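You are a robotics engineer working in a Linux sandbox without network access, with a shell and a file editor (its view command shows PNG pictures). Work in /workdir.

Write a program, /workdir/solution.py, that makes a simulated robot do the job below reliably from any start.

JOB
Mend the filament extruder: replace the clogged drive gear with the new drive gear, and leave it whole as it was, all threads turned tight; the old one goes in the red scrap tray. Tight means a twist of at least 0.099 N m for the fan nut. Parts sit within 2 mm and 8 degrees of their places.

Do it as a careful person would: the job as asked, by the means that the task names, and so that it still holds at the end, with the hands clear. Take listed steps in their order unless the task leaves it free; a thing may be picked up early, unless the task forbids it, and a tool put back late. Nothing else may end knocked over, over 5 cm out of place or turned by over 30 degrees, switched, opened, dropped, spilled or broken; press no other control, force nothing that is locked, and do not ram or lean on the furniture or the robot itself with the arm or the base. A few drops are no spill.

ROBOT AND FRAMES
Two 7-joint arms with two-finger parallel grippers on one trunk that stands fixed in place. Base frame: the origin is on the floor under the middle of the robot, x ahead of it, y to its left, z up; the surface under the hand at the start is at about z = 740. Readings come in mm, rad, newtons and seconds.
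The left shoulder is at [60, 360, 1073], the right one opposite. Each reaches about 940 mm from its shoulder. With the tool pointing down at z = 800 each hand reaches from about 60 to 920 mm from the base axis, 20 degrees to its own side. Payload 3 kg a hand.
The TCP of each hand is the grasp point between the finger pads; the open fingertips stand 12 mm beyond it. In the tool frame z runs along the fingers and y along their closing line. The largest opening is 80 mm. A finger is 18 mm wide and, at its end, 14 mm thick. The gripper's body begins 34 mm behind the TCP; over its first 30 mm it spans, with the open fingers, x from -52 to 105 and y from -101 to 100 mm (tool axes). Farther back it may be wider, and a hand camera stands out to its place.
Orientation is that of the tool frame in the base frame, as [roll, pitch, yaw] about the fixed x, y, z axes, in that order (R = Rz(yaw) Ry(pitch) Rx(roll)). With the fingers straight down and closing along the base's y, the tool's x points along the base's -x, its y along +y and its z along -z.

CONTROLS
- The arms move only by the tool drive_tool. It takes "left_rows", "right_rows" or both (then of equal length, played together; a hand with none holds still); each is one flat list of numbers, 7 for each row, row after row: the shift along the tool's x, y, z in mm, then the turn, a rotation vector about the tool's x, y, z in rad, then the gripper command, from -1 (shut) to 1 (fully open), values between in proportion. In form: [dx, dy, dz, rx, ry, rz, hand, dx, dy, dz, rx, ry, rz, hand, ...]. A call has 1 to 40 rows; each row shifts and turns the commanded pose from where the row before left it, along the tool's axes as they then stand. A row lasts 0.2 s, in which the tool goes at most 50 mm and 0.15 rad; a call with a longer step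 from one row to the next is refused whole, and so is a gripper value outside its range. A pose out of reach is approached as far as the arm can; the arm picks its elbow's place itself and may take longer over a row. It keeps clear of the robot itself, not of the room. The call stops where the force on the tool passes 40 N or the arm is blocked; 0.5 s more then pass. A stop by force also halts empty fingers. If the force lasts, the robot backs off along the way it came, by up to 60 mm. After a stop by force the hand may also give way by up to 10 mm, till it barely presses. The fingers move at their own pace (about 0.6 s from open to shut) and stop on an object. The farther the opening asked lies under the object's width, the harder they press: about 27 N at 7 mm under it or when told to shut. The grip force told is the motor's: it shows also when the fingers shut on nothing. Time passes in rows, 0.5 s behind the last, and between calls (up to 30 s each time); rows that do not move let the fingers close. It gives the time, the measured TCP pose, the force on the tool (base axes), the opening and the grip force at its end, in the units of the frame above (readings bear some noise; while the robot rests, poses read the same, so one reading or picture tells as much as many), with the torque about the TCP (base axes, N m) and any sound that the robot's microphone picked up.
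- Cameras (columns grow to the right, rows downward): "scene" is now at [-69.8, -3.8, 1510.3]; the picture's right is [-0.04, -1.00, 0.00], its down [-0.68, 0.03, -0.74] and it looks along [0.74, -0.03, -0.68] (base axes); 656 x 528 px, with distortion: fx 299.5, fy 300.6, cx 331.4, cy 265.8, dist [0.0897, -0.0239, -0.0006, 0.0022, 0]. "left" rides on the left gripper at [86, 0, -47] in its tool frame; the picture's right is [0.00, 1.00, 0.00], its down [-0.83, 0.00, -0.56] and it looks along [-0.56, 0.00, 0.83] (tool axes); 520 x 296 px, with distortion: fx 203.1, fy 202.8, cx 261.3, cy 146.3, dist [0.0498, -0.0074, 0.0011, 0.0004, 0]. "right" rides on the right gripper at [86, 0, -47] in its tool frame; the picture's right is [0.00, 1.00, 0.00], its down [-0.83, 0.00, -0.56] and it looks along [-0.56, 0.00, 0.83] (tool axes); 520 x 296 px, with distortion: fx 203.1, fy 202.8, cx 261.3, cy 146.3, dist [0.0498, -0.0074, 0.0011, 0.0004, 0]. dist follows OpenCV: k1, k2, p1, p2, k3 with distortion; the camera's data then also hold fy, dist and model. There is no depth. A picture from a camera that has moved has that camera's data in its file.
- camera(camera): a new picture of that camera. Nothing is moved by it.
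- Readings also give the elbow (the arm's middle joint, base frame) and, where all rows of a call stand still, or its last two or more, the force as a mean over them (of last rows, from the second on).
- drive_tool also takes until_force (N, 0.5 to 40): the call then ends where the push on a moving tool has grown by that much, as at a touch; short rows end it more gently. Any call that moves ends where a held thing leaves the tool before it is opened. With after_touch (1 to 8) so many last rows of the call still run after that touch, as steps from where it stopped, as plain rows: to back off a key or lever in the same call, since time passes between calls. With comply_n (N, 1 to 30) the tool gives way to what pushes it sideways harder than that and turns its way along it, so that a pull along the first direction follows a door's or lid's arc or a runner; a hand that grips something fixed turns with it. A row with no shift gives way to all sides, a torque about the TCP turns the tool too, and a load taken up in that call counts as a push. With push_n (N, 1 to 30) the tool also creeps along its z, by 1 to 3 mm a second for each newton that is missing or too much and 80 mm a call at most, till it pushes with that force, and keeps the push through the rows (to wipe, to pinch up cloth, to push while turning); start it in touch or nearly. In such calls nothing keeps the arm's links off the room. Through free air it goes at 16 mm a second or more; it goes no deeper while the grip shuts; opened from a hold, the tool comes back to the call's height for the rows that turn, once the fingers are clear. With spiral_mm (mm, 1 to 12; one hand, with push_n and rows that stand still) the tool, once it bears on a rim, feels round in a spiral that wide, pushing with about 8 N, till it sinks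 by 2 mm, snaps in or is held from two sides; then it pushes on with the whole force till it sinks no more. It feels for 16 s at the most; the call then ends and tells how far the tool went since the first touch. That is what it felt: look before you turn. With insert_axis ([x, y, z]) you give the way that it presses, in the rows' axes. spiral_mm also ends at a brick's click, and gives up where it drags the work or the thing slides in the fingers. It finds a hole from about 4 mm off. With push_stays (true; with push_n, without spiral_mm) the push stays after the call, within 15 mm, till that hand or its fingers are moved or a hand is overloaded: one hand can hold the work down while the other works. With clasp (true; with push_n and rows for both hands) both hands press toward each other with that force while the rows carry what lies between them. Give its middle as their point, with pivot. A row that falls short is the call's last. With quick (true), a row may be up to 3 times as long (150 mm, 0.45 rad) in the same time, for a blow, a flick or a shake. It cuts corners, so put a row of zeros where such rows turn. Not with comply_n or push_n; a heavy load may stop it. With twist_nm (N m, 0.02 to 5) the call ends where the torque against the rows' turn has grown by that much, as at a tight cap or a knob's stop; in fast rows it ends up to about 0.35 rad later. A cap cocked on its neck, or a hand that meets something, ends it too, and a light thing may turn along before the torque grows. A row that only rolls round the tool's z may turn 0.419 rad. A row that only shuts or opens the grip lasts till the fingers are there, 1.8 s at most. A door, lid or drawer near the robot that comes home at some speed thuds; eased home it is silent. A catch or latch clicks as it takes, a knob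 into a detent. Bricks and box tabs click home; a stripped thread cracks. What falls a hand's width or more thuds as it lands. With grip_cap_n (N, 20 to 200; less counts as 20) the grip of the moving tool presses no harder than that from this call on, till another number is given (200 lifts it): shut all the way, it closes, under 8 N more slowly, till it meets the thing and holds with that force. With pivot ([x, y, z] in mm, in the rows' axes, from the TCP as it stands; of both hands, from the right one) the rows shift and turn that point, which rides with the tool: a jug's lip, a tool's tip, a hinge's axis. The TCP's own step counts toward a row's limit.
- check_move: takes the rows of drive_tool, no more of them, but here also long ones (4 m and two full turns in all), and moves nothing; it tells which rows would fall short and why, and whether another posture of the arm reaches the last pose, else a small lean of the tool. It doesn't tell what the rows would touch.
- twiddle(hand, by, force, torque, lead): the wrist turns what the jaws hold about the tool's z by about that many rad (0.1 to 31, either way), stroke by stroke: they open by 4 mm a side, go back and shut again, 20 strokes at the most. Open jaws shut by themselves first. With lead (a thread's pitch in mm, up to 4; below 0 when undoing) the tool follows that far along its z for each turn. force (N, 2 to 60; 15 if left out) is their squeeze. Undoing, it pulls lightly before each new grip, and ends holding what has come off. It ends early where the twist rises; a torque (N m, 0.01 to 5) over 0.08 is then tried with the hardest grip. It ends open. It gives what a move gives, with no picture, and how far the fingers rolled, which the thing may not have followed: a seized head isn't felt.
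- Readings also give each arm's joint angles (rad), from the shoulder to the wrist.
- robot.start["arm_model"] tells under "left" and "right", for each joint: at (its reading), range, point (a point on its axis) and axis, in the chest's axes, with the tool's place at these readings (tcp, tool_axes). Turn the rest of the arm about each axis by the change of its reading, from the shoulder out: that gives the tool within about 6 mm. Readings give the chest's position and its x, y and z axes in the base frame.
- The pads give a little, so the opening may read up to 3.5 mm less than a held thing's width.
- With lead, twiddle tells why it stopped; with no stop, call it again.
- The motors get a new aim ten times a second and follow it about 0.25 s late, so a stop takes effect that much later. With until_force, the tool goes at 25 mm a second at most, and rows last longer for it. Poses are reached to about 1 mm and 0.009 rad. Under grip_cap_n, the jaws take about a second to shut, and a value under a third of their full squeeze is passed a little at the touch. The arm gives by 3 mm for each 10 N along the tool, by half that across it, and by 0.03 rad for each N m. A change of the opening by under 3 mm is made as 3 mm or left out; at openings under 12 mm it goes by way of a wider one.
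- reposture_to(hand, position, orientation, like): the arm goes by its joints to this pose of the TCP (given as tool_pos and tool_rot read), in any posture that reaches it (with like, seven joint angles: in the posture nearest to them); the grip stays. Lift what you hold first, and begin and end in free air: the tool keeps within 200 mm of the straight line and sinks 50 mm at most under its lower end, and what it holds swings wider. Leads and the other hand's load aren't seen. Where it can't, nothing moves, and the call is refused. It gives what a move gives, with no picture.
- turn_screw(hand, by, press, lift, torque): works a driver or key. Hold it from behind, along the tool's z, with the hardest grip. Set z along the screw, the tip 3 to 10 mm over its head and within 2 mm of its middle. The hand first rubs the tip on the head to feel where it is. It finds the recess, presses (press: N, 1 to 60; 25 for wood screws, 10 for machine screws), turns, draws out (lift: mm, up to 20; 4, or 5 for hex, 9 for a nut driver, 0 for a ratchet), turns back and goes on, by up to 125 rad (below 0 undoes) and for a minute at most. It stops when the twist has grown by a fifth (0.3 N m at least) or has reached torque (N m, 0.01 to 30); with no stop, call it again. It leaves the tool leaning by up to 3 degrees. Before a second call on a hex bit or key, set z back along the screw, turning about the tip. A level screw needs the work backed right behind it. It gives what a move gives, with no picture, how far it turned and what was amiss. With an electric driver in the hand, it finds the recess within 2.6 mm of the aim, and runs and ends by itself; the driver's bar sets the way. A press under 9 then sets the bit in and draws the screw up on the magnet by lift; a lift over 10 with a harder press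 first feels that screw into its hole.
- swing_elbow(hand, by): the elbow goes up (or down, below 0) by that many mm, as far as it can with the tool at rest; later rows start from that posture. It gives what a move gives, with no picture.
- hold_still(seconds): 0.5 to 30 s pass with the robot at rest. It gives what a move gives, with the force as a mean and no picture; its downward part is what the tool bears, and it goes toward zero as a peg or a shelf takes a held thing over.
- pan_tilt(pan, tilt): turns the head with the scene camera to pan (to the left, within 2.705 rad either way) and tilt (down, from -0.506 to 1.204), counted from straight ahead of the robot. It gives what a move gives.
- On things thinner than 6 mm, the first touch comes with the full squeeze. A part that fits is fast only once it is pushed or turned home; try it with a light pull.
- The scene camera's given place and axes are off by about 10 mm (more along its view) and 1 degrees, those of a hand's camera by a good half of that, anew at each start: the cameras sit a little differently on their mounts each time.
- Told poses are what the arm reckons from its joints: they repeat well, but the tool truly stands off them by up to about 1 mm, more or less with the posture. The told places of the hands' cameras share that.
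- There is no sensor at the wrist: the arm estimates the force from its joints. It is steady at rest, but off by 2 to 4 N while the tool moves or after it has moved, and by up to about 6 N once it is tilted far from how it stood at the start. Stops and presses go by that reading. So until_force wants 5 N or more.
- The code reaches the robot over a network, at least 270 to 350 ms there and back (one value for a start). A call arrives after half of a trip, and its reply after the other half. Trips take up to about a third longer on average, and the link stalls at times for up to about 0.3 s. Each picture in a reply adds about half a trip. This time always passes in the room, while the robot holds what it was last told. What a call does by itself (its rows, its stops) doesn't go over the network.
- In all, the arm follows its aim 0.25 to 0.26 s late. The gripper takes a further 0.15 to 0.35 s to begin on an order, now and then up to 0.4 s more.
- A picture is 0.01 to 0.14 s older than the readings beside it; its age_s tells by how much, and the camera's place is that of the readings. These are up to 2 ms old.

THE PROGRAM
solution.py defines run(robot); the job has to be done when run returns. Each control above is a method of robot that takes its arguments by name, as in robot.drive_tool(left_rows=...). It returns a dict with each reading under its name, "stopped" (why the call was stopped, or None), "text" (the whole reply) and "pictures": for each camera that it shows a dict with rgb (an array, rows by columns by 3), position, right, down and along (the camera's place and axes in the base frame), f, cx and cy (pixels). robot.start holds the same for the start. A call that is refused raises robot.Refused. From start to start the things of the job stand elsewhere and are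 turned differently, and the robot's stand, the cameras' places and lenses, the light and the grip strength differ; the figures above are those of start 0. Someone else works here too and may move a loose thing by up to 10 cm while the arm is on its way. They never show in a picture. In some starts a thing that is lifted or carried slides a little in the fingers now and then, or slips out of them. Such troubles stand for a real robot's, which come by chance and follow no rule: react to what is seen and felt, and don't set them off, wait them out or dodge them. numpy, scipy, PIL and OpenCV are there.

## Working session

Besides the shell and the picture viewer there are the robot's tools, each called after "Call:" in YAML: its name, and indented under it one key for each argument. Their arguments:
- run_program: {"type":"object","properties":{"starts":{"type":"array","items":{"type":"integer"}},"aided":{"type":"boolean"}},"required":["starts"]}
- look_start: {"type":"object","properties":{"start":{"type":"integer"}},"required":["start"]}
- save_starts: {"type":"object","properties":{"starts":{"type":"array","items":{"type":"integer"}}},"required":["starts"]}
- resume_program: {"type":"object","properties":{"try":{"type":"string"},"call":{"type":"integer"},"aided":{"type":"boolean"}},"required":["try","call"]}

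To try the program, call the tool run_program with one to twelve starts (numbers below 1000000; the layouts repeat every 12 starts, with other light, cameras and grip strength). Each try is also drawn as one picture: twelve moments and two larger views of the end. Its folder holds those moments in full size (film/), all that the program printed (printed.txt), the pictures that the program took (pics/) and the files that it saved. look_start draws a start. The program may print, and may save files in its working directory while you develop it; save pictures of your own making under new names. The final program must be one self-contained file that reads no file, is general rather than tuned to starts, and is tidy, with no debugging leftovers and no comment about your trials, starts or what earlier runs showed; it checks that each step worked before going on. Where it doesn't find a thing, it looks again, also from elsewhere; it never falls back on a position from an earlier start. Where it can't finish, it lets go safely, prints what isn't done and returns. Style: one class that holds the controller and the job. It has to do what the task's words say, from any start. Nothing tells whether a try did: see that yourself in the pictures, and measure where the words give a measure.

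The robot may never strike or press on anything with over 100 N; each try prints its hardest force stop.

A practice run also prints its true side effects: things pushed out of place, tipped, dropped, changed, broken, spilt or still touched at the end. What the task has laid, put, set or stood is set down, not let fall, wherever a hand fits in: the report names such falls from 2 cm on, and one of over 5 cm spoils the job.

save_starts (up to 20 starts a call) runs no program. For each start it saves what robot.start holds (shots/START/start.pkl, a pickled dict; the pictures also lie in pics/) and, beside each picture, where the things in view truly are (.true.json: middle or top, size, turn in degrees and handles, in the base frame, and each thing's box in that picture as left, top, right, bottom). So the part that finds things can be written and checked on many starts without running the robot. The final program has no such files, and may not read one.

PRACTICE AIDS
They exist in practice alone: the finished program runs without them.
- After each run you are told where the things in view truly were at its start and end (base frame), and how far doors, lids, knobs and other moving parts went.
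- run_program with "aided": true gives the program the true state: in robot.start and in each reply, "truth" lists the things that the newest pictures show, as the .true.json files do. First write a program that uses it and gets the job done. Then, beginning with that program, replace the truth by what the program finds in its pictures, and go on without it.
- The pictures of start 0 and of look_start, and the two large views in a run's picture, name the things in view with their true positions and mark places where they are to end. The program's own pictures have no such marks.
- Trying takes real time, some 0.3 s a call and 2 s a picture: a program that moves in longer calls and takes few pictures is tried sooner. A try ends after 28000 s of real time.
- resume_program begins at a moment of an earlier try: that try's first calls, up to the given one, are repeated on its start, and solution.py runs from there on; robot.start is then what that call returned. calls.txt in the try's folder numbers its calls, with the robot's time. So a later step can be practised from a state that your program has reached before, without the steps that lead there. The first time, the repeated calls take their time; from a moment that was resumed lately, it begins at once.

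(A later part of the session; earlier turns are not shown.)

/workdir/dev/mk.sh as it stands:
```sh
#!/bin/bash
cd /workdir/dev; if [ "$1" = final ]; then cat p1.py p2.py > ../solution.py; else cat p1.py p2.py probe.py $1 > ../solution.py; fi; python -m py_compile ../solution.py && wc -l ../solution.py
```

```bash
cd /workdir/dev; sed -n 420,802p p2.py
```

```text
    def confirm(self, part, span, rough=False):
        """Looks at the part anew and keeps its pose; if rough, it is enough that the part is not seen to be gone."""
        known, frame, loose = part.at, self.frame, not threaded(part)
        view = self.look()
        if loose:
            place = within(self.frame, carried(frame, known)).pos
            part.at = self.sight(part, moved(known, (*place[:2], known.pos[2])), view, span) or (part.at if rough else None)
        if not part.at:
            self.forget(part, known.pos)
            raise RuntimeError(f"the {part.name} is not where it was")

    def forget(self, part, near):
        part.at, part.seated, part.last = None, False, near * (1, 1, 0)

    def in_tray(self, pos):
        return bool(self.tray.at) and (abs(within(self.tray.at, placed(pos)).pos[:2]) < (41, 31)).all()

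    def examine(self, part, spot, span, slant):
        """Looks at the spot from two sides; gives the part's pose if it is there."""
        views, middle = [], spot + slant * (part.height + part.width) / 4
        for yaw in (-0.8, 0.8):
            self.face(middle, 115 + part.width / 2, self.easy_yaw(self.arm, middle, 0) + yaw)
            views.append(self.look())
        return recognise(part, views, self.scenery(), spot, span, slant)

    def likely_places(self, part):
        """Unknown things near the part's last place and all over the mat, then the tray and the top of the extruder."""
        for target, distance, yaw in [(part.last, 220, 0), *(((0, y, 0), 300, yaw) for yaw in (0, -1.2, 1.2) for y in (130, -130))]:
            self.face(np.array(target, float), distance, yaw)
            view = self.look()
            odd = [(share(view, pixels, part.tint), on_level(view, pixels, 0).mean(0))
                   for pixels in strays(view, self.scenery(), part.tint)]
            for likeness, spot in sorted(odd, key=lambda each: -each[0])[:3]:
                slant = (view.pos - spot) * (1, 1, 0) / view.pos[2]
                if likeness > 0.1:
                    yield spot + (slant + UP) * floor_under(spot + slant * part.height / 2), 8 + part.width / 4, slant
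        if self.tray.at:
            yield self.tray.at.pos + UP * 4, 42 - part.width / 2, np.zeros(3)
        tops = [each.seat.pos[2] + each.height for each in self.stack if each.seated and not each.round]
        yield UP * max(tops, default=40), 22, np.zeros(3)

    def find(self, part):
        """Searches till a sure match shows, and failing that takes the best one."""
        if part.seat and norm(part.last) < 40:
            self.check_seat(part)
        if part.at:
            return
        matches = []
        for fit in filter(None, (self.examine(part, *place) for place in self.likely_places(part))):
            matches.append(fit)
            if fit.worth > SURE_MATCH:
                break
        if not matches:
            raise RuntimeError(f"the {part.name} is nowhere to be seen")
        part.at = max(matches, key=lambda fit: fit.worth)

    def check_hold(self):
        """Fits the held part in a new view; tells whether it still sits as it was taken."""
        view, tool = self.look(), self.tool()
        fit = refine([view], view.blinds.pop(), self.scenery(), (0.1, 0.2, 1.5, 0.001, 0.001, 0.001), tool.rot, WIDE_REACHES)
        if fit.score > 0.25:
            self.held.at = within(tool, fit)
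        return fit.score > 0.25

    # ------------------------------------------------------------ handling

    def require_order(self):
        for part in self.parts:
            if not part.at:
                raise RuntimeError(f"the {part.name} was moved and may be in the way")

    def approach(self, part, pose, grip):
        """Brings the open fingers round the part, taking it to stand in that pose."""
        part.at, self.grip = pose, grip
        self.travel(self.above(carried(pose, grip), 30), grip.opening)
        self.confirm(part, 6, rough=grip is not part.grip)
        self.require_order()
        goal = carried(part.at, grip)
        goal = raised(goal, max(0, SHAFT_GRIP - part.seat.pos[2] - grip.pos[2]) if threaded(part) else 0)
        self.go(raised(goal, 14))
        if not self.go(goal, 25, until_force=10) or self.tool().pos[2] > goal.pos[2] + 2.2:
            raise RuntimeError("the fingers met something on their way down")

    def grasp(self, part):
        self.set_fingers(0)
        self.gap = self.reading("finger_gap")
        least = part.width if self.grip is part.grip else min(part.width, part.height)
        if not least - 4 < self.gap < self.grip.width + 2:
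            self.forget(part, part.at.pos)
            raise RuntimeError("the fingers did not shut on it")

    def take_hold(self, part):
        meant, (x, _, z) = inverse(self.grip), within(self.tool(), part.at).pos
        self.held, part.at, part.seated, part.tight = part, placed((x, meant.pos[1], z), meant.rot, part.solid), False, False

    def let_go(self):
        part, self.held = self.held, None
        part.at = carried(self.tool(), part.at)
        self.set_fingers(self.grip.opening)

    def pick(self, part, pose, grip):
        self.approach(part, pose, grip)
        if grip is part.grip:
            self.confirm(part, 2)
        self.grasp(part)
        height = 12 if threaded(part) else CARRY
        self.take_hold(part)
        self.go(self.above(self.tool(), height), 40)

    def seat_for(self, part, winding):
        """The part's seat, turned to suit the wrist; for a nut, so that a whole stroke of that sign lies ahead."""
        if part.solid is NUT:
            yaw = self.easy_yaw(self.arm, part.seat.pos) - winding * (WRIST_PLAY - 0.15)
            return moved(part.seat, part.seat.pos, yawed(yaw) @ DOWN @ part.grip.rot.T)
        # At the gear, the hand fits between the studs in two ways only.
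        halves = [moved(part.seat, part.seat.pos, part.seat.rot @ yawed(turn)) for turn in (0, np.pi)]
        poses = halves if part.solid is GEAR else alike(part, part.seat)
        return next(pose for pose in poses if self.wrist_allows(self.arm, carried(pose, part.grip)))

    def stroke(self, part, angle, press=0.0):
        """Takes the nut anew, with the wrist wound back, and turns it."""
        self.set_fingers(part.grip.opening)
        self.roll(-angle)
        self.go(posed((*(part.at.pos + part.grip.pos), self.present_stance()[3], 0, 0)), 20)
        self.grasp(part)
        if press:
            self.go(raised(self.tool(), -press))
        height = part.at.pos[2] + self.roll(angle) * PITCH / (2 * np.pi)
        part.at = moved(part.at, (*part.at.pos[:2], np.clip(height, part.seat.pos[2], NUT_PERCH)))

    def unscrew(self, part):
        self.approach(part, moved(part.at, part.at.pos, self.seat_for(part, 1).rot), part.grip)
        for count in range(14):
            self.stroke(part, 6)
            before = self.tool()
            if count >= 5:
                self.go(raised(before, 3))
                if self.tool().pos[2] - before.pos[2] > 2.2:
                    if self.go(raised(before, 9), 8, until_force=7):
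                        part.at = moved(part.at, self.tool().pos + UP * (NUT_PERCH - before.pos[2]))
                        self.take_hold(part)
                        return self.go(self.above(self.tool()), 40)
                self.go(before)
        raise RuntimeError("it does not come off its stud")

    def screw_down(self, part):
        """Runs the nut down with the open fingers round it, and turns it tight."""
        for count in range(7):
            self.stroke(part, -6, press=1.0 if count < 2 else 0.0)
        for _ in range(3):
            self.set_fingers(part.grip.opening)
            self.roll(6)
            self.readings = self.robot.twiddle(hand=self.arm.name, by=4.0, force=30, torque=TIGHT, lead=PITCH)
            if "twist" in str(self.readings["stopped"]):
                self.stroke(part, -1.5)
                part.tight = True
                return self.set_fingers(part.grip.opening)
        raise RuntimeError("it does not get tight")

    def free_spot(self, taker):
        """A pose on the mat, with room round it, in which to let the held part go so that the taker can go on with it.

        The far end of the mat is filled first, so that nothing is carried over what lies there.
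        """
        part, grip, cloud = self.held, self.grip, self.cloud()
        release = Record(rot=LEVEL, rest=LEVEL, drop=0) if grip is part.grip else release_from(part, grip)
        if abs(release.rest[2, 2]) > 0.998 and (part.reversible or release.rest[2, 2] > 0):
            rest, grips = LEVEL if part.round else release.rest, [carried(placed(rot=yawed(turn)), part.grip) for turn in part.turns]
        else:
            rest, grips = release.rest, odd_grips(part, release.rest)
            grips = [each for each in grips if each.cost < grips[0].cost + 0.5][:12]
        turns = sorted(np.arange(-8, 8) * np.pi / 8, key=lambda turn: abs(turn - (0 if grip is part.grip else 1.1 * self.arm.side)))
        spots = [np.array((x, y * taker.side, 0.0)) for y in range(220, -221, -10) for x in range(-80, 121, 10) if abs(y) > 80]
        for room, spot in product((28, 20, 12), spots):
            for turn in turns if norm(cloud[:, :2] - spot[:2], axis=1).min() > room + part.width / 2 else ():
                pose = resting(part, spot + UP * release.drop, yawed(turn) @ release.rot)
                if self.can_work(self.arm, carried(pose, grip), part, cloud) and any(
                        self.can_work(taker, carried(resting(part, spot, yawed(turn) @ rest), each), part, cloud, True) for each in grips):
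                    return pose
        raise RuntimeError("there is no free place on the mat")

    def set_down(self, goal):
        part, grip = self.held, self.grip
        self.travel(self.holding(raised(goal, CARRY)))
        self.check_hold()
        self.require_order()
        pose = self.holding(raised(goal, 0.2))
        spare = -lift_needed(HAND + finger_boxes(grip.width, grip.opening), pose, self.cloud(), 0)
        self.go(raised(pose, 8))
        self.go(raised(pose, max(0, 0.3 - spare)), 15, until_force=8)
        self.let_go()
        self.go(self.above(self.tool(), 30))
        if grip is part.grip:
            part.at = resting(part, goal.pos, yawed(turn_of(goal.rot)[2]))
            self.confirm(part, 4)
        else:
            self.forget(part, goal.pos)
            self.find(part)

    def way_to_take(self, part, arm):
        """An arm, the part's pose and a grip by which that arm can take it, or None."""
        cloud, arms = self.cloud(part), (arm, self.other(arm))
        for taker, pose in product(arms, alike(part, part.at) if upright(part.at) else ()):
            if self.can_work(taker, carried(pose, part.grip), part, cloud):
                return taker, pose, part.grip
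        for grip, taker in product(odd_grips(part, part.at.rot), arms):
            if self.can_work(taker, carried(part.at, grip), part, cloud, rough=True):
                return taker, part.at, grip
        return None

    def take_loose(self, part, arm):
        """Takes the part or, if it is hemmed in, the nearest thing that can be got out of the way."""
        loose = [each for each in self.parts[:-1] if each.at and not threaded(each) and norm(each.at.pos - part.at.pos) < 70]
        for each in sorted(loose, key=lambda each: norm(each.at.pos - part.at.pos)):
            way = self.way_to_take(each, arm)
            if way:
                self.use(way[0])
                return self.pick(each, *way[1:])
        self.forget(part, part.at.pos)
        raise RuntimeError("no hand can take it as it lies")

    def fetch(self, part, arm):
        """Ends with the part upright in that arm's hand, wherever and however it lay."""
        for _ in range(14):
            plain = self.held is part and self.grip is part.grip
            if plain and self.arm is arm:
                return
            self.require_order()
            if self.held:
                self.set_down(self.free_spot(arm if plain else self.arm))
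            elif part.seated and part.solid is NUT:
                self.use(self.worker)
                self.unscrew(part)
            elif threaded(part):
                self.use(self.worker)
                self.pick(part, moved(self.seat_for(part, 0), part.at.pos), part.grip)
            else:
                self.take_loose(part, arm)
        raise RuntimeError("it does not come to hand")

    def slide_on(self, seat):
        """Lowers the held part over its studs or its shaft, with small nudges if it meets their tips."""
        part = self.held
        tip, end = part.tip, NUT_PERCH - 1 if part.solid is NUT else max(seat.pos[2] + 0.2, SHAFT_GRIP - part.at.pos[2])

        def at(height, nudge=(0, 0)):
            pose = self.holding(moved(seat, (*seat.pos[:2], height)))
            return moved(pose, pose.pos + pose.rot[:, :2] @ nudge)

        self.travel(self.above(at(STUD_TOP + 6)))
        for nudge in NUDGES:
            self.go(at(STUD_TOP + 5))
            if not self.check_hold():
                return False
            if tip < STUD_TOP:
                self.go(at(tip + 5))
                self.look()
            self.go(at(tip + 1.5, nudge), 20)
            for height, speed in ((max(tip - 6, end), 7), (end + 3, 20), (end, 8)):
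                if height < self.tool().pos[2] - part.at.pos[2] and not self.go(at(height, nudge), speed, until_force=7):
                    break
            if carried(self.tool(), part.at).pos[2] < end + 2:
                return True
        self.go(at(STUD_TOP + 5))
        return False

    # ------------------------------------------------------------ the steps of the job

    def take_off(self, part):
        self.fetch(part, self.worker)
        self.set_down(self.free_spot(self.worker))

    def way_into_tray(self, part):
        """An arm, and a pose in the tray in which it can let the part go."""
        cloud = self.cloud(part)
        spots = [spread(self.tray.at, np.array((x, y, 4.0))) for x in (0, -20, 20) for y in (0, -10, 10)]
        for arm, lean in [(arm, lean) for leans in ((0, 0.1, 0.2), (0.3, 0.4)) for arm in (self.arm, self.other(self.arm)) for lean in leans]:
            for spot in spots:
                tilt = turned(yawed(self.easy_yaw(arm, spot, 0)) @ (0, -lean, 0))
                for pose in alike(part, resting(part, spot, tilt)):
                    if self.can_work(arm, carried(pose, part.grip), part, cloud):
                        return arm, pose
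        raise RuntimeError("no hand reaches the scrap tray")

    def scrap(self, part):
        arm, goal = self.way_into_tray(part)
        self.fetch(part, arm)
        self.travel(self.above(self.holding(goal), 50))
        self.confirm(self.tray, 6)
        arm, goal = self.way_into_tray(part)
        if arm is self.arm:
            self.set_down(goal)

    def put_on(self, part):
        self.fetch(part, self.worker)
        if not self.slide_on(self.seat_for(part, -1)):
            self.set_down(self.free_spot(self.worker))
            raise RuntimeError("it did not go on as it was held")
        if part.solid is NUT:
            self.roll(-6)
        self.let_go()
        part.at, part.seated = part.seat, True
        if part.solid is NUT:
            part.at = raised(part.seat, NUT_PERCH - part.seat.pos[2])
            self.screw_down(part)
        self.inspect(part)

    def tighten(self, part):
        self.use(self.worker)
        self.approach(part, moved(part.at, part.at.pos, self.seat_for(part, -1).rot), part.grip)
        self.screw_down(part)
        self.inspect(part)

    def inspect(self, part):
        self.go(self.above(self.tool(), 30))
        if not self.check_seat(part):
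            raise RuntimeError("it is not seen to sit right down in its place")

    def steps_left(self):
        """The steps that the job still needs as things stand, in their order."""
        steps = [(self.find, part) for part in self.parts[::-1] if not part.at]
        old = self.old_gear
        if old.seated:
            steps += [(self.take_off, part) for part in self.stack if part is self.held or (part.at and part.at.pos[2] > 35)]
        if not old.at or old is self.held or not self.in_tray(old.at.pos):
            steps.append((self.scrap, old))
        for part in self.rebuild:
            if old.seated or not part.seated:
                steps.append((self.put_on, part))
            elif part.solid is NUT and not part.tight:
                steps.append((self.tighten, part))
        return steps

    def take_stock(self):
        """Backs off and looks over the whole mat."""
        if not self.held and self.grip and self.arm.opening < self.grip.opening:
            self.set_fingers(self.grip.opening)
        self.go(self.above(self.tool(), 10), 40)
        for y in (140, -120):
            if all(part.at for part in self.parts):
                self.face(np.array([0.0, y, 0.0]), 300, 0)
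                self.look()

    def attempt(self, step, part):
        try:
            step(part)
        except self.troubles as trouble:
            print(f"{part.name}: {trouble}")
            if all(each.at for each in self.parts):
                self.balked.append(self.aim)
            with suppress(*self.troubles):
                self.take_stock()

    def mend(self):
        tried = []
        self.find_station()
        while self.steps_left():
            step, part = self.steps_left()[0]
            tried.append((step, id(part)))
            if tried.count(tried[-1]) > TRIES:
                raise RuntimeError(f"the {part.name} keeps failing")
            self.attempt(step, part)
        print("The extruder is mended.")

    def give_up(self, trouble):
        left = ", ".join(f"{step.__name__.replace('_', ' ')} {part.name}" for step, part in self.steps_left())
        print(f"Giving up: {trouble}. Not done: {left}.")
        self.parts = [part for part in self.parts if part.at]
        if self.held:
            self.set_down(self.free_spot(self.arm))

    def run(self):
        try:
            self.mend()
        except self.troubles as trouble:
            with suppress(*self.troubles):
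                self.give_up(trouble)
        with suppress(*self.troubles):
            self.go_home()


def run(robot):
    Mender(robot).run()
```

```bash
cd /workdir/dev; cat probe.py inj.py; cat mock.py
```

```text
# ======== development probe (not part of the final program) ========
import pickle as _pk, traceback as _tb, time as _tm, os as _os
np.set_printoptions(precision=2, suppress=True, linewidth=200)
_LOG = open('log.txt', 'w')
_print = print
def _log(*a):
    _LOG.write(' '.join(str(x) for x in a) + '\n'); _LOG.flush()
def print(*a):
    _print(*a); _log('PRINT', *a)

class _Proxy:
    def __init__(s, robot):
        s._r = robot; s.start = globals().get('_START') or robot.start; s.Refused = robot.Refused; s.n = 0; s.truth = robot.start.get('truth') or []; s.t = 0
        s.f = open('replies.pkl', 'wb'); _pk.dump(('start', {}, {**robot.start, **s.start}), s.f)
    def __getattr__(s, name):
        def call(**kw):
            s.n += 1
            try: r = getattr(s._r, name)(**kw)
            except s.Refused as e:
                _log(s.n, 'REFUSED', name, e); raise
            _pk.dump((name, kw, r), s.f); s.f.flush()
            if name == 'camera': s.truth = r.get('truth') or []
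            elif 'time' in r:
                h = kw.get('hand') or ('left' if 'left_rows' in kw else 'right'); s.t = r['time']
                fr = [f.name for f in _tb.extract_stack()[:-1] if f.name not in ('call', 'play', 'follow', 'run', 'attempt', '<module>', 'w')][-3:]
                extra = [l for l in r['text'].split('\n') if not l.startswith(('time', 'left_', 'right_', 'chest', 'head', 'left joints', 'right joints', 'stops so'))]
                _log(' ', s.n, 't%.0f' % r['time'], '.'.join(fr), h[0], r[h + '_tool_pos'], 'F', r[h + '_contact_force'], 'g', r[h + '_finger_gap'], r[h + '_grip_force'], 'q7', r[h + '_joint angles'][6], ('>> ' + ' | '.join(extra)) if extra else '')
            return r
        return call

_NAMES = {'fan nut': 'nut', 'fan guard': 'guard', 'fan': 'cooling', 'spacer': 'spacer', 'heat sink': 'sink', 'clogged gear': 'clog', 'new gear': 'new', 'scrap tray': 'scrap tray'}
_last = {}
_refine = refine
def refine(views, thing, *a, **k):
    f = _refine(views, thing, *a, **k); _last.setdefault('fits', []).append(f); return f

def _state(m):
    strip = lambda t: t and Record(pos=t.pos, rot=t.rot)
    return dict(frame=strip(m.frame), station=strip(m.station), grip=m.grip if m.held and m.grip is not m.held.grip else None, arm=m.arms.index(m.arm), worker=m.arms.index(m.worker), held=[i for i, p in enumerate(m.parts) if p is m.held],
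                arms=[dict(opening=a.opening, error=a.error, calibrated=a.calibrated) for a in m.arms],
                parts=[{**{k: v for k, v in vars(p).items() if k in ('seated', 'last', 'tight')}, 'at': strip(p.at)} for p in m.parts])
def _restore(m, s):
    m.frame = placed(s['frame'].pos, s['frame'].rot); m.arm = m.arms[s['arm']]; m.worker = m.arms[s['worker']]; m.held = m.parts[s['held'][0]] if s['held'] else None
    for a, d in zip(m.arms, s['arms']): vars(a).update(d); a.calibrated = d.get('calibrated', bool(d.get('station')))
    st = s.get('station') or s['arms'][s['arm']]['station'] or s['frame']; m.station = placed(st.pos, st.rot)
    m.aim = m.station; m.gap = m.held and m.held.width - 1; m.grip = s.get('grip') or (m.held and m.held.grip)
    for p, d in zip(m.parts, s['parts']): vars(p).update(d); p.at = d['at'] and placed(d['at'].pos, d['at'].rot, p.solid)

class _Dev(Mender):
    def true(s, part, pos):
        T = [t for t in s.robot.truth if _NAMES[part.name] in t['name'] and 'centre' in t]
        if not T: return ''
        t = min(T, key=lambda t: norm(np.subtract(t['centre'], pos)))
        return 'TRUE d %s yaw %s tilt %s z %s' % ((np.subtract(t['centre'], pos)).round(1), t.get('yaw'), t.get('tilt'), t.get('foot_top_z'))
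    def intool(s, part, before):
        T = [t for t in s.robot.truth if _NAMES[part.name] in t['name'] and 'centre' in t]; tool = told_tool(s.readings, s.arm)
        if not T: return ''
        t = min(T, key=lambda t: norm(t['centre'] - tool.pos))
        return 'TRUE shift %s tilt %s' % ((within(tool, placed(t['centre'])).pos - spread(before, UP * part.height / 2)).round(1), t.get('tilt'))
    def centre(s, part, f): return carried(s.frame, placed(spread(f, UP * part.height / 2))).pos
    def show(s, tag, part, f, view):
        _log('    %s %s' % (tag, part.name), 'pos', f.pos, 'axis', f.rot[:, 2], 'yaw %.2f' % np.arctan2(f.rot[1, 0], f.rot[0, 0]), 'score %.2f' % f.score, 'n', f.count, 'tint %.2f' % tint_of(f, part.tint), s.true(part, s.centre(part, f)))
    def snap(s):
        _pk.dump((s.robot.n + 1, _state(s)), s.sf); s.sf.flush()
        return super().snap()
    def look(s):
        _last['fits'] = []; v = super().look(); f = _last['fits'][0]; s.view = v
        _log('   ', s.robot.n, 'look', f.pos, turn_of(f.rot) * 1e3, 'score %.2f' % f.score, 'n', f.count); return v
    def sight(s, part, guess, view, *a, **k):
        _last['fits'] = []; r = super().sight(part, guess, view, *a, **k); s.show('sight' if r else 'NOSIGHT', part, _last['fits'][-1], view); return r
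    def on_studs(s, part, view):
        _last['fits'] = []; r = super().on_studs(part, view); s.show('seat' if r is not None else 'NOSEAT', part, max(_last['fits'], key=lambda f: f.score), view); return r
    def is_gone(s, part, view):
        r = super().is_gone(part, view)
        if r: s.show('GONE', part, _last['fits'][-1], view)
        return r
    def examine(s, part, spot, span, slant=np.zeros(3)):
        t = _tm.process_time(); r = super().examine(part, spot, span, slant); F = [f for f in _last['fits'] if f.solid is part.solid]
        _log('    EXAMINE', part.name, spot, 'call', s.robot.n, 'cpu %.0f' % (_tm.process_time() - t), 'span', span, 'slant', *slant.round(3), 'worth %.2f' % (r.worth if r else 0))
        if r: s.show('recog', part, r, None)
        F = [f for f in F if not r or f.rot[:, 2] @ r.rot[:, 2] < 0.9 or norm(f.pos - r.pos) > 4]
        for f in sorted(F, key=lambda f: -f.score)[:2]: s.show('  other', part, f, None)
        return r
    def check_hold(s):
        part = s.held; before = part.at; r = super().check_hold(); f = _last['fits'][-1]
        w = within(s.tool(), f); _log('    hold' if r else '    SLID', part.name, 'd', w.pos - before.pos, 'score %.2f' % f.score, 'n', f.count, s.intool(part, before))
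        return r
    def pick(s, part, pose, grip):
        if grip is not part.grip:
            R = release_from(part, grip); c, rot, drop = R.cost, R.rot, R.drop; t = carried(pose, grip)
            _log('ODD', part.name, s.arm.name, 'axis', pose.rot[:, 2], 'stance', s.stance(s.arm, t), 'lean %.2f' % np.arcsin(t.rot[2, 0]), 'bite', within(grip, placed(UP * part.height / 2)).pos, 'cost %.2f drop %.1f' % (c, drop), 'release axis z %.2f' % rot[2, 2])
        return super().pick(part, pose, grip)
    def let_go(s):
        if s.grip is not s.held.grip: _log('ODDREL', s.held.name, 'stance', s.present_stance(), 'joints', s.reading('joint angles'))
        return super().let_go()
    def calibrate(s):
        _last['fits'] = []; super().calibrate(); _log('CAL', s.arm.name, s.arm.error[:3], s.arm.error[3:] * 1e3, s.frame.pos, turn_of(s.frame.rot) * 1e3, np.array([f.score for f in _last['fits']]))
    def attempt(s, step, part):
        _log('STEP', step.__name__, part.name, 'call', s.robot.n, 't', s.robot.t, 'cpu %.0f' % _tm.process_time())
        _pk.dump(_state(s), open('state_%d.pkl' % s.robot.n, 'wb'))
        return super().attempt(step, part)

def run(robot):
    m = _Dev(_Proxy(robot)); m.sf = open('states.pkl', 'wb'); m.readings = robot.start
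    try: (_experiment(m) if '_experiment' in globals() else m.run())
    except Exception: _log(_tb.format_exc()); raise
    _log('END', m.robot.n, m.robot.t)

_P = 0.2
class _Dev(_Dev):
    def follow(s, stances, speed, **o):
        if not hasattr(s, 'rng'):
            s.rng = np.random.default_rng(int(abs(np.dot(s.robot.start['left_tool_pos'], (10, 1000, 100000))) + s.robot.start['pictures']['left']['rgb'].sum())); s.drops = 0
        if s.held and len(stances) > 4 and s.grip is s.held.grip and s.drops < 4 and s.rng.random() < _P:
            s.drops += 1; k = s.rng.integers(2, len(stances)); tumble = s.rng.random() < 0.65
            super().follow(stances[:k], speed)
            if tumble:
                t = s.tool(); t = placed(t.pos, t.rot @ turned((0, s.rng.uniform(0.5, 1.0), 0))); t = s.above(t, s.rng.uniform(5, 30))
                if s.overreach(s.arm, t) < 0 and t.pos[2] < 130: super().follow([s.stance(s.arm, raised(s.tool(), t.pos[2] - s.tool().pos[2]), s.reading('joint angles')[6]), s.stance(s.arm, t, s.reading('joint angles')[6])], speed)
            _log('INJECT', s.held.name, 'at', s.tool().pos, 'lean %.2f' % np.arcsin(s.tool().rot[2, 0]))
            w = (s.grip.width + 6) / 40 - 1
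            s.readings = s.robot.drive_tool(**{s.arm.name + '_rows': [0., 0, 0, 0, 0, 0, w] * 4 + [0., 0, 0, 0, 0, 0, -1] * 5})
            return s.play([np.zeros(6)])
        return super().follow(stances, speed, **o)
    def put_on(s, part):
        if part.solid is SINK and not hasattr(s, 'faked') and not s.held and s.rng.random() < 0.35:
            s.faked = 1
            for _ in range(2):
                mid = spread(part.at, UP * part.height / 2); rot = part.at.rot @ turned((np.pi, 0, 0)) if abs(part.at.rot[2, 2]) > 0.9 else yawed(np.pi) @ part.at.rot
                part.at = resting(part, mid * (1, 1, 0), rot); _log('FAKE', part.name, rot[:, 2]); s.take_loose(part, s.worker); s.set_down(s.free_spot(s.arm))
        return super().put_on(part)
"""Kinematic stand-in for logic tests."""
import sys, os, pickle, numpy as np
sys.path.insert(0,'/workdir/dev')
from p1 import *
LAY={0:((765,130),(662,105),(809,-56,110)),1:((765,30),(735,122),(769,-177,20)),2:((715,-20),(616,-11),(706,-225,70)),3:((715,30),(664,-64),(746,-99,30)),
4:((665,130),(566,-12),(664,-77,60)),5:((715,80),(648,-102),(785,-100,10)),6:((715,30),(620,-147),(825,21,70)),7:((715,30),(674,-184),(785,-150,80)),
8:((715,30),(659,100),(794,-92,0)),9:((715,130),(621,-3),(736,-22,90)),10:((665,30),(566,-53),(727,-100,0)),11:((715,180),(637,73),(744,-21,50))}
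HANDB=[(-23,23,-102,102,-66,-36),(-32,32,-102,102,-105,-60),(-53,-25,-18,18,-82,-43),(72,106,-14,14,-70,-33),(30,80,-8,8,-100,-50),(-50,50,-92,92,-160,-105)]
CAM=placed((86,0,-47),turned(turn_of(np.array([[0,1,0],[-.828,0,-.561],[-.561,0,.828]]).T)))
class Refused(Exception): pass
def render(cam,things,C):
    u,v=np.meshgrid(np.arange(520.),np.arange(296.)); rays=np.c_[(u.ravel()-260)/203,(v.ravel()-148)/203,np.ones(u.size)]@cam.rot.T
    rz=np.minimum(rays[:,2],-1e-3); depth=(748.5-cam.pos[2])/rz; P=cam.pos+rays*depth[:,None]-C
    img=np.where(((P[:,0]>-108.4)&(P[:,0]<187.8)&(abs(P[:,1])<257.8))[:,None],[60.,115,115],[160.,158,150])
    img[(P[:,0]>-105)&(P[:,0]<-92.5)&(P[:,1]>149.6)&(P[:,1]<250.2)]=200
    view=Record(pos=cam.pos,rot=cam.rot,dist=np.zeros(5),lens=np.array([[203,0,260],[0,203,148],[0,0,1.]]),image=img.reshape(296,520,3)); idx=np.arange(u.size).reshape(296,520)
    for t in things:
        eye=(cam.pos-t.pos)@t.rot
        for prim in [*t.solid.boxes,*t.solid.rods]:
            b=np.array(prim if len(prim)==6 else (prim[0]-prim[2],prim[0]+prim[2],prim[1]-prim[2],prim[1]+prim[2],*prim[3:]),float)
            px=project(view,spread(t,np.array([(x,y,z) for x in b[:2] for y in b[2:4] for z in b[4:]]))); lo=px.min(0).clip(0,600).astype(int); hi=(px.max(0)+2).clip(0,600).astype(int)
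            I=idx[lo[1]:hi[1],lo[0]:hi[0]].ravel()
            if not len(I): continue
            r=rays[I]@t.rot; r=np.where(abs(r)<1e-9,1e-9,r); a,c=(b[0::2]-eye)/r,(b[1::2]-eye)/r; A,B=np.minimum(a,c),np.maximum(a,c)
            if len(prim)==5:
                o=eye[:2]-prim[:2]; f=(r[:,:2]**2).sum(1); h=r[:,:2]@o; d=h*h-f*(o@o-prim[2]**2); s=np.sqrt(d.clip(0)); A[:,0]=A[:,1]=(-h-s)/f; B[:,0]=B[:,1]=(s-h)/f
            e=A.max(1); ok=(e<B.min(1))&(e>0)&(e<depth[I]); col=np.array(t.colour,float)
            if t.solid is STATION and b[0]==-69.6: col=np.array([50.,70,160])
            depth[I[ok]]=e[ok]; img[I[ok]]=col*np.array([.6,.8,1])[A.argmax(1)[ok]][:,None]
    img=img.reshape(296,520,3).astype(np.float32)
    for t in things:
        for x,y,r,z in getattr(t,'discs',()):
            c=spread(t,np.array([[x,y,z+.3]]))
            if t.rot[:,2]@(cam.pos-c[0])>0 and not covered(things,c,cam.pos,-.1)[0]:
                cv2.fillPoly(img,[np.round(project(view,spread(t,ring(x,y,z,r)[:,:3]))*16).clip(-1e5,1e5).astype(np.int32)],tuple(k if r in(13.7,9.2,4.7) else .3*k+(150 if t.solid is FAN else 0) for k in t.colour),8,4)
    return (cv2.GaussianBlur(img,(0,0),.6)+np.random.randn(296,520,3)*1.5).clip(0,255).astype(np.uint8)
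class Mock:
    Refused=Refused
    def __init__(s,start,drops=(),seed=0):
        c,g,t=LAY[start%12]; s.C=np.array([*c,748.]); s.t=0; s.hits=0; s.drops=dict(drops); s.lifts=0; s.rng=np.random.default_rng(seed); s.fall=None
        def P(name,solid,pos,col,w,h,discs=(),rot=LEVEL):
            return Record(name=name,solid=solid,pos=s.C+pos,rot=rot,colour=col,w=w,h=h,discs=discs,thread=39. if solid is NUT else None)
        four=lambda z:[(15.5*a,15.5*b,2.2,z) for a,b in CORNERS]
        s.parts=[*(P('fan nut',NUT,(x,y,99),(220,190,70),16,13,[(0,0,2.1,13)]) for x,y in STUDS),P('fan guard',GUARD,(0,0,94),(170,70,20),40,5,four(5)+[(0,0,r,5) for r in(17.2,13.7,11.7,9.2,7.2,4.7)]),
            P('cooling fan',FAN,(0,0,84),(45,45,45),40,10,four(10)+[(0,0,7.3,10)]),*(P('spacer',SPACER,(x,y,74),(225,222,210),12,10,[(0,0,2.3,10)]) for x,y in STUDS),
            P('heat sink',SINK,(0,0,63),(120,120,120),40,11,[(x,y,2.3,11) for x,y in STUDS]),P('clogged',GEAR,(0,0,40),(100,55,30),12,21,[(0,0,2.7,21)]),
            P('new gear',GEAR,(g[0]-c[0],g[1]-c[1],0),(220,190,70),12,21,[(0,0,2.7,21)]),P('scrap tray',TRAY,(t[0]-c[0],t[1]-c[1],0),(170,30,35),90,22,rot=yawed(np.radians(t[2])))]
        s.station=Record(solid=STATION,pos=s.C,rot=LEVEL,colour=(190,190,185))
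        s.h={n:Record(tool=placed((530,250*k,1080),DOWN),gap=80.,side=k,held=None,q7=0.2,sh=np.array([60,360*k,1073.]),err=s.rng.normal(size=6)*[3,3,8,.008,.008,.008]) for n,k in(('left',1),('right',-1))}
        s.start={**s.reply(),'pictures':{n:s.camera(n)['pictures'][n] for n in s.h}}
    def reply(s,stopped=None):
        r={'time':round(s.t,1),'stopped':stopped,'text':str(stopped or 'time')}
        for n,h in s.h.items(): r.update({n+'_tool_pos':list(map(float,h.tool.pos.round(1))),n+'_tool_rot':list(Rotation.from_matrix(h.tool.rot).as_euler('xyz')),n+'_finger_gap':h.gap,n+'_contact_force':0,n+'_grip_force':0,n+'_joint angles':[0]*6+[round(h.q7,2)]})
        return r
    def camera(s,camera):
        h=s.h[camera]; told=carried(h.tool,CAM); f=placed(h.tool.pos,h.tool.rot,shape(dull_boxes=finger_boxes(h.gap+1,h.gap-1))); f.colour=(50,50,50)
        rgb=render(corrected(told,h.err),[s.station,*s.parts,f],s.C)
        return {'pictures':{camera:dict(rgb=rgb,position=told.pos,right=told.rot[:,0],down=told.rot[:,1],along=told.rot[:,2],f=203,fy=203,cx=260,cy=148,dist=np.zeros(5))},
                'truth':[dict(name=p.name,centre=spread(p,UP*p.h/2),tilt=round(np.degrees(np.arccos(p.rot[2,2].clip(-1,1))))) for p in s.parts]}
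    def settle(s,p):
        k=np.argmax(abs(p.rot[2])); a=p.rot[:,k]*np.sign(p.rot[2,k]); mid=spread(p,UP*p.h/2)
        if p.w<20 and k!=2: a=UP-p.rot[:,2]*p.rot[2,2]; a/=norm(a)
        R=turned(np.cross(a,UP)/max(norm(np.cross(a,UP)),1e-9)*np.arccos(a[2].clip(-1,1))); p.rot=R@p.rot; p.pos=mid-p.rot[:,2]*p.h/2; o=p.pos-s.C
        if o[2]>35 and norm(o[:2])<25:
            if p.solid is GEAR and o[2]<50: p.pos[2]=788
            return
        inside=(abs(within(s.parts[-1],p).pos[:2])<(41,31)).all(); low=spread(p,p.solid.cloud)[:,2].min(); z=752 if inside else 748 if -110<o[0]<190 and abs(o[1])<260 else 740
        if low-z>4: print('   MOCK fall',p.name,round(low-z,1))
        p.pos=p.pos+UP*(z-low)
    def drive_tool(s,left_rows=None,right_rows=None,**k):
        h=s.h['left' if left_rows else 'right']; rows=np.reshape(left_rows or right_rows,(-1,7)); s.t+=.8
        assert len(rows)<=40
        for r in rows:
            roll=not r[:5].any(); assert norm(r[:3])<=50 and norm(r[3:6])<=(.419 if roll else .15),r
            s.t+=.2; w=(r[6]+1)*40
            if h.held and w>h.held.w: s.settle(h.held); h.held=None
            if not h.held:
                h.gap=w
                for p in s.parts[:-1]:
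                    q=spread(within(h.tool,p),p.solid.cloud); m=(q.min(0)+q.max(0))/2
                    if w<p.w and abs(m[1])<5 and q[:,0].min()<7 and q[:,0].max()>-7 and q[:,2].min()<10.5 and q[:,2].max()>-8:
                        p.pos=p.pos-h.tool.rot[:,1]*m[1]*(p.pos[2]<780); h.held=p; h.rel=within(h.tool,p); h.gap=round(np.ptp(q[:,1])-.8,1); h.z0=h.tool.pos[2]; h.counted=False; break
            new=carried(h.tool,placed(r[:3],turned(r[3:6]))); p=h.held
            wr=within(new,placed(h.sh)).pos+UP*207
            if np.hypot(norm(wr[:2])-88,wr[2])>716: print('   MOCK out of reach',new.pos); continue
            if p and p.thread is not None and p.pos[2]>840 and norm(abs(p.pos-s.C)[:2]-15.5)<1.5 and p.pos[2]<852.5:
                p.thread=float(np.clip(p.thread+r[5],0,39))
                if p.thread>0: new.pos[2]=h.tool.pos[2]; p.pos[2]=851.3-4.3*p.thread/39; h.rel=within(new,p)
            h.tool=new; yaw=np.arctan2(new.rot[1,1],new.rot[0,1])-np.pi/2; h.q7+=wrapped(h.side*(yaw-np.arctan2(*(new.pos-h.sh)[1::-1]))-h.q7)
            if not -3.65<h.q7<2.08: print('   MOCK wrist',h.q7)
            if p:
                c=carried(new,h.rel); p.pos,p.rot=c.pos,c.rot
                if not h.counted and new.pos[2]>h.z0+10:
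                    h.counted=True; s.lifts+=1
                if h.counted and s.lifts in s.drops and abs(r[:2]).sum()>3:
                    xy,rv=s.drops.pop(s.lifts); p.rot=turned(rv); p.pos=s.C+(*xy,5)-p.rot[:,2]*p.h/2; s.settle(p); h.held=None; h.gap=0.; print('   MOCK drop',p.name,xy,rv); return s.reply('the held thing left the tool')
            near=np.vstack([spread(t,t.solid.cloud) for t in [s.station,*s.parts] if t is not p]); loc=(near-new.pos)@new.rot; own=np.vstack([spread(t,t.solid.cloud) for t in [s.station,*s.parts] if t is not p])
            for b in np.array(HANDB+finger_boxes(h.gap+2,h.gap),float):
                ins=((loc>b[0::2]+.6)&(loc<b[1::2]-.6)).all(1)
                low=new.pos[2]+np.minimum(b[0::2]*new.rot[2],b[1::2]*new.rot[2]).sum()
                if ins.any() or low<(747.5 if new.pos[0]-s.C[0]>-125 and abs(new.pos[1]-s.C[1])<275 else 739.5): s.hits+=1; print('   MOCK HIT',b,(near[ins][:1]-s.C),(new.pos-s.C).round(1),round(low,1))
        return s.reply()
    def twiddle(s,hand,by,**k):
        h=s.h[hand]; s.t+=15; p=min(s.parts[:2],key=lambda p:norm(p.pos-h.tool.pos)); p.thread=min(39,p.thread+by); p.pos[2]=851.3-4.3*p.thread/39
        return s.reply('the twist at the wrist rose to the torque asked for' if p.thread==39 else None)
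    def report(s):
        print('t',round(s.t),'hits',s.hits,[(p.name,(p.pos-s.C).round(1).tolist(),round(p.rot[2,2],2)) for p in s.parts[:-1]],'in tray',within(s.parts[-1],s.parts[7]).pos.round(1))
def main(start,drops=(),seed=0,src='/workdir/solution.py'):
    os.makedirs(f'/tmp/mock{start}',exist_ok=True); os.chdir(f'/tmp/mock{start}')
    G={}; exec(compile(open(src).read(),src,'exec'),G); m=Mock(start,drops,seed); G['run'](m); m.report(); return m
if __name__=='__main__': main(int(sys.argv[1]),eval(sys.argv[2]) if len(sys.argv)>2 else ())
```

```bash
cd /workdir/dev; ./mk.sh; time timeout 560 python mock.py 3 2>&1 | tail -20; grep -E "CAL|STEP" /tmp/mock3/log.txt | cut -c1-220
```

```text
1395 ../solution.py
   MOCK HIT [ -23.   23. -102.  102.  -66.  -36.] [[-14.05  15.89 106.  ]] [ 0.1  0.  69.4] 853.3
   MOCK HIT [ -23.   23. -102.  102.  -66.  -36.] [[-14.05  15.89 106.  ]] [ 0.1  0.  69.4] 853.3
   MOCK HIT [ -23.   23. -102.  102.  -66.  -36.] [[-14.05  15.89 106.  ]] [ 0.1  0.  69.4] 853.3
The extruder is mended.
t 784 hits 3 [('fan nut', [-15.5, 15.7, 99.0], np.float64(1.0)), ('fan nut', [15.4, -15.4, 99.0], np.float64(1.0)), ('fan guard', [-0.1, -0.2, 94.1], np.float64(1.0)), ('cooling fan', [-0.0, 0.3, 84.3], np.float64(1.0)), ('spacer', [-15.4, 15.6, 74.3], np.float64(1.0)), ('spacer', [15.5, -15.6, 74.3], np.float64(1.0)), ('heat sink', [-0.0, 0.1, 63.3], np.float64(1.0)), ('clogged', [26.0, -120.3, 4.0], np.float64(1.0)), ('new gear', [-0.0, 0.1, 40.0], np.float64(1.0))] in tray [-0. 10.  4.]
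CAL left [ 0.42 -0.49  5.16] [ 0.35 -4.38  2.88] [715.01  29.98 748.  ] [0.01 0.04 0.  ] [0.34 0.53 0.6  0.6  0.42 0.62 0.62 0.62 0.62 0.28 0.32 0.58 0.58 0.58 0.32 0.32 0.35 0.58 0.37 0.31 0.27 0.36 0.62 0.35 0.23 0.28 
STEP find scrap tray call 15 t 25.8 cpu 13
STEP find new gear call 21 t 39.0 cpu 17
STEP take_off fan nut call 27 t 48.6 cpu 21
STEP take_off fan nut call 85 t 157.2 cpu 23
STEP take_off fan guard call 143 t 262.6 cpu 24
STEP take_off fan call 157 t 281.4 cpu 25
STEP take_off spacer call 171 t 300.0 cpu 27
STEP take_off spacer call 185 t 318.4 cpu 28
STEP take_off heat sink call 199 t 337.6 cpu 30
STEP scrap clogged gear call 213 t 355.8 cpu 31
STEP put_on new gear call 229 t 375.4 cpu 33
STEP put_on heat sink call 249 t 400.4 cpu 35
STEP put_on spacer call 267 t 425.4 cpu 36
STEP put_on spacer call 285 t 450.6 cpu 38
STEP put_on fan call 303 t 475.6 cpu 40
STEP put_on fan guard call 321 t 500.2 cpu 41
STEP put_on fan nut call 339 t 525.2 cpu 43
STEP put_on fan nut call 403 t 652.4 cpu 45
real	0m38.911s
user	0m46.190s
sys	0m0.533s
```

```bash
cd /workdir/dev; cat t8.py | head -40; cat st.py; cat x1.py; ls ../runs | tail -14; grep -E "STEP|PRINT" ../runs/019_start34/log.txt | tail -32 | cut -c1-160
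```

```text
from plan2 import *
import glob,pickle
for d,k in (('019_start33',7),('019_start34',None)):
    fs=sorted(glob.glob('../runs/%s/state_*.pkl'%d),key=lambda f:int(f.split('_')[-1][:-4])); S=pickle.load(open(fs[-1],'rb'))
    m=setup(int(d[-2:])%12); G['_restore'](m,S); p=m.steps_left()[0][1]; print(d,p.name,p.at.pos,p.at.rot[:,2]); w=m.way_to_take(p,m.worker)
    print(w and (w[0].name,m.stance(w[0],carried(w[1],w[2])),w[2].cost)); print(rescue(m,p))
import sys,pickle,os
d=os.path.dirname(sys.argv[1]); s=pickle.load(open(d+'/replies.pkl','rb'))[2]
s={k:v for k,v in s.items() if 'tool' in k or k=='pictures'}
for p in s['pictures'].values(): p['rgb']=p['rgb'][:8,:8].copy()
print("\n_STATE = _pk.loads(%r)\n_START = _pk.loads(%r)" % (open(sys.argv[1],'rb').read(),pickle.dumps(s)))

def _fake(m, part):
    mid = spread(part.at, UP * part.height / 2); floor = mid * (1, 1, 0)
    rot = part.at.rot @ turned((np.pi, 0, 0)) if abs(part.at.rot[2, 2]) > 0.9 else yawed(np.pi) @ part.at.rot
    part.at = resting(part, floor, rot); _log('FAKE', part.name, rot[:, 2])
    m.take_loose(part, m.worker); m.set_down(m.free_spot(m.arm))
def _right(m, part):
    m.fetch(part, m.worker); m.set_down(m.free_spot(m.worker))
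def _toss(m, part):
    cloud = m.cloud(part)
    grip = next(g for g in odd_grips(part, part.at.rot) if np.arcsin(carried(part.at, g).rot[2, 0]) > 0.8 and m.can_work(m.arm, carried(part.at, g), part, cloud, 1.5))
    m.pick(part, part.at, grip)
    m.travel(placed((40, 130, 75), yawed(-1.3) @ DOWN @ turned((0, -1.15, 0)))); m.let_go(); m.go(m.above(m.tool(), 30)); m.forget(part, np.array((40., 130, 0))); m.find(part)
def _experiment(m):
    _restore(m, _STATE)
    guard, sink, spacer = m.stack[2], m.stack[6], m.stack[4]
    for job in ((_toss, guard), (_fake, sink), (_fake, sink), (_right, sink)):
        _log('JOB', job[0].__name__, job[1].name)
        if not job[1].at: m.attempt(m.find, job[1])
        def step(part): job[0](m, part)
        if job[1].at: m.attempt(step, job[1])
017_start20
018_start20
019_start31
019_start32
019_start33
019_start34
019_start35
019_start36
019_start37
019_start38
019_start39
019_start40
019_start41
019_start42
STEP scrap clogged gear call 222 t 424.8 cpu 17
STEP put_on new gear call 238 t 450.8 cpu 18
STEP put_on heat sink call 279 t 508.8 cpu 20
PRINT heat sink: the heat sink is not where it was
STEP find heat sink call 300 t 586.3 cpu 58
STEP put_on heat sink call 306 t 599.7 cpu 93
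STEP put_on spacer call 341 t 726.7 cpu 130
PRINT spacer: it did not go on as it was held
STEP put_on spacer call 363 t 765.5 cpu 131
PRINT spacer: the spacer is not where it was
STEP find spacer call 369 t 776.2 cpu 132
STEP put_on spacer call 376 t 789.3 cpu 135
PRINT spacer: it slipped out of the fingers
STEP find spacer call 389 t 815.7 cpu 136
STEP put_on spacer call 395 t 828.6 cpu 139
STEP put_on spacer call 412 t 858.7 cpu 140
PRINT spacer: no hand can take it as it lies
STEP put_on spacer call 417 t 872.7 cpu 144
PRINT spacer: no hand can take it as it lies
STEP put_on spacer call 422 t 886.4 cpu 148
PRINT spacer: no hand can take it as it lies
STEP put_on spacer call 427 t 900.3 cpu 152
PRINT spacer: no hand can take it as it lies
STEP put_on spacer call 432 t 914.5 cpu 156
PRINT spacer: no hand can take it as it lies
STEP put_on spacer call 437 t 928.4 cpu 160
PRINT spacer: no hand can take it as it lies
STEP put_on spacer call 442 t 942.8 cpu 165
PRINT spacer: no hand can take it as it lies
STEP put_on spacer call 447 t 957.5 cpu 169
PRINT spacer: no hand can take it as it lies
PRINT Giving up: the spacer keeps failing. Not done: put on spacer, put on fan, put on fan guard, put on fan nut, put on fan nut.
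```

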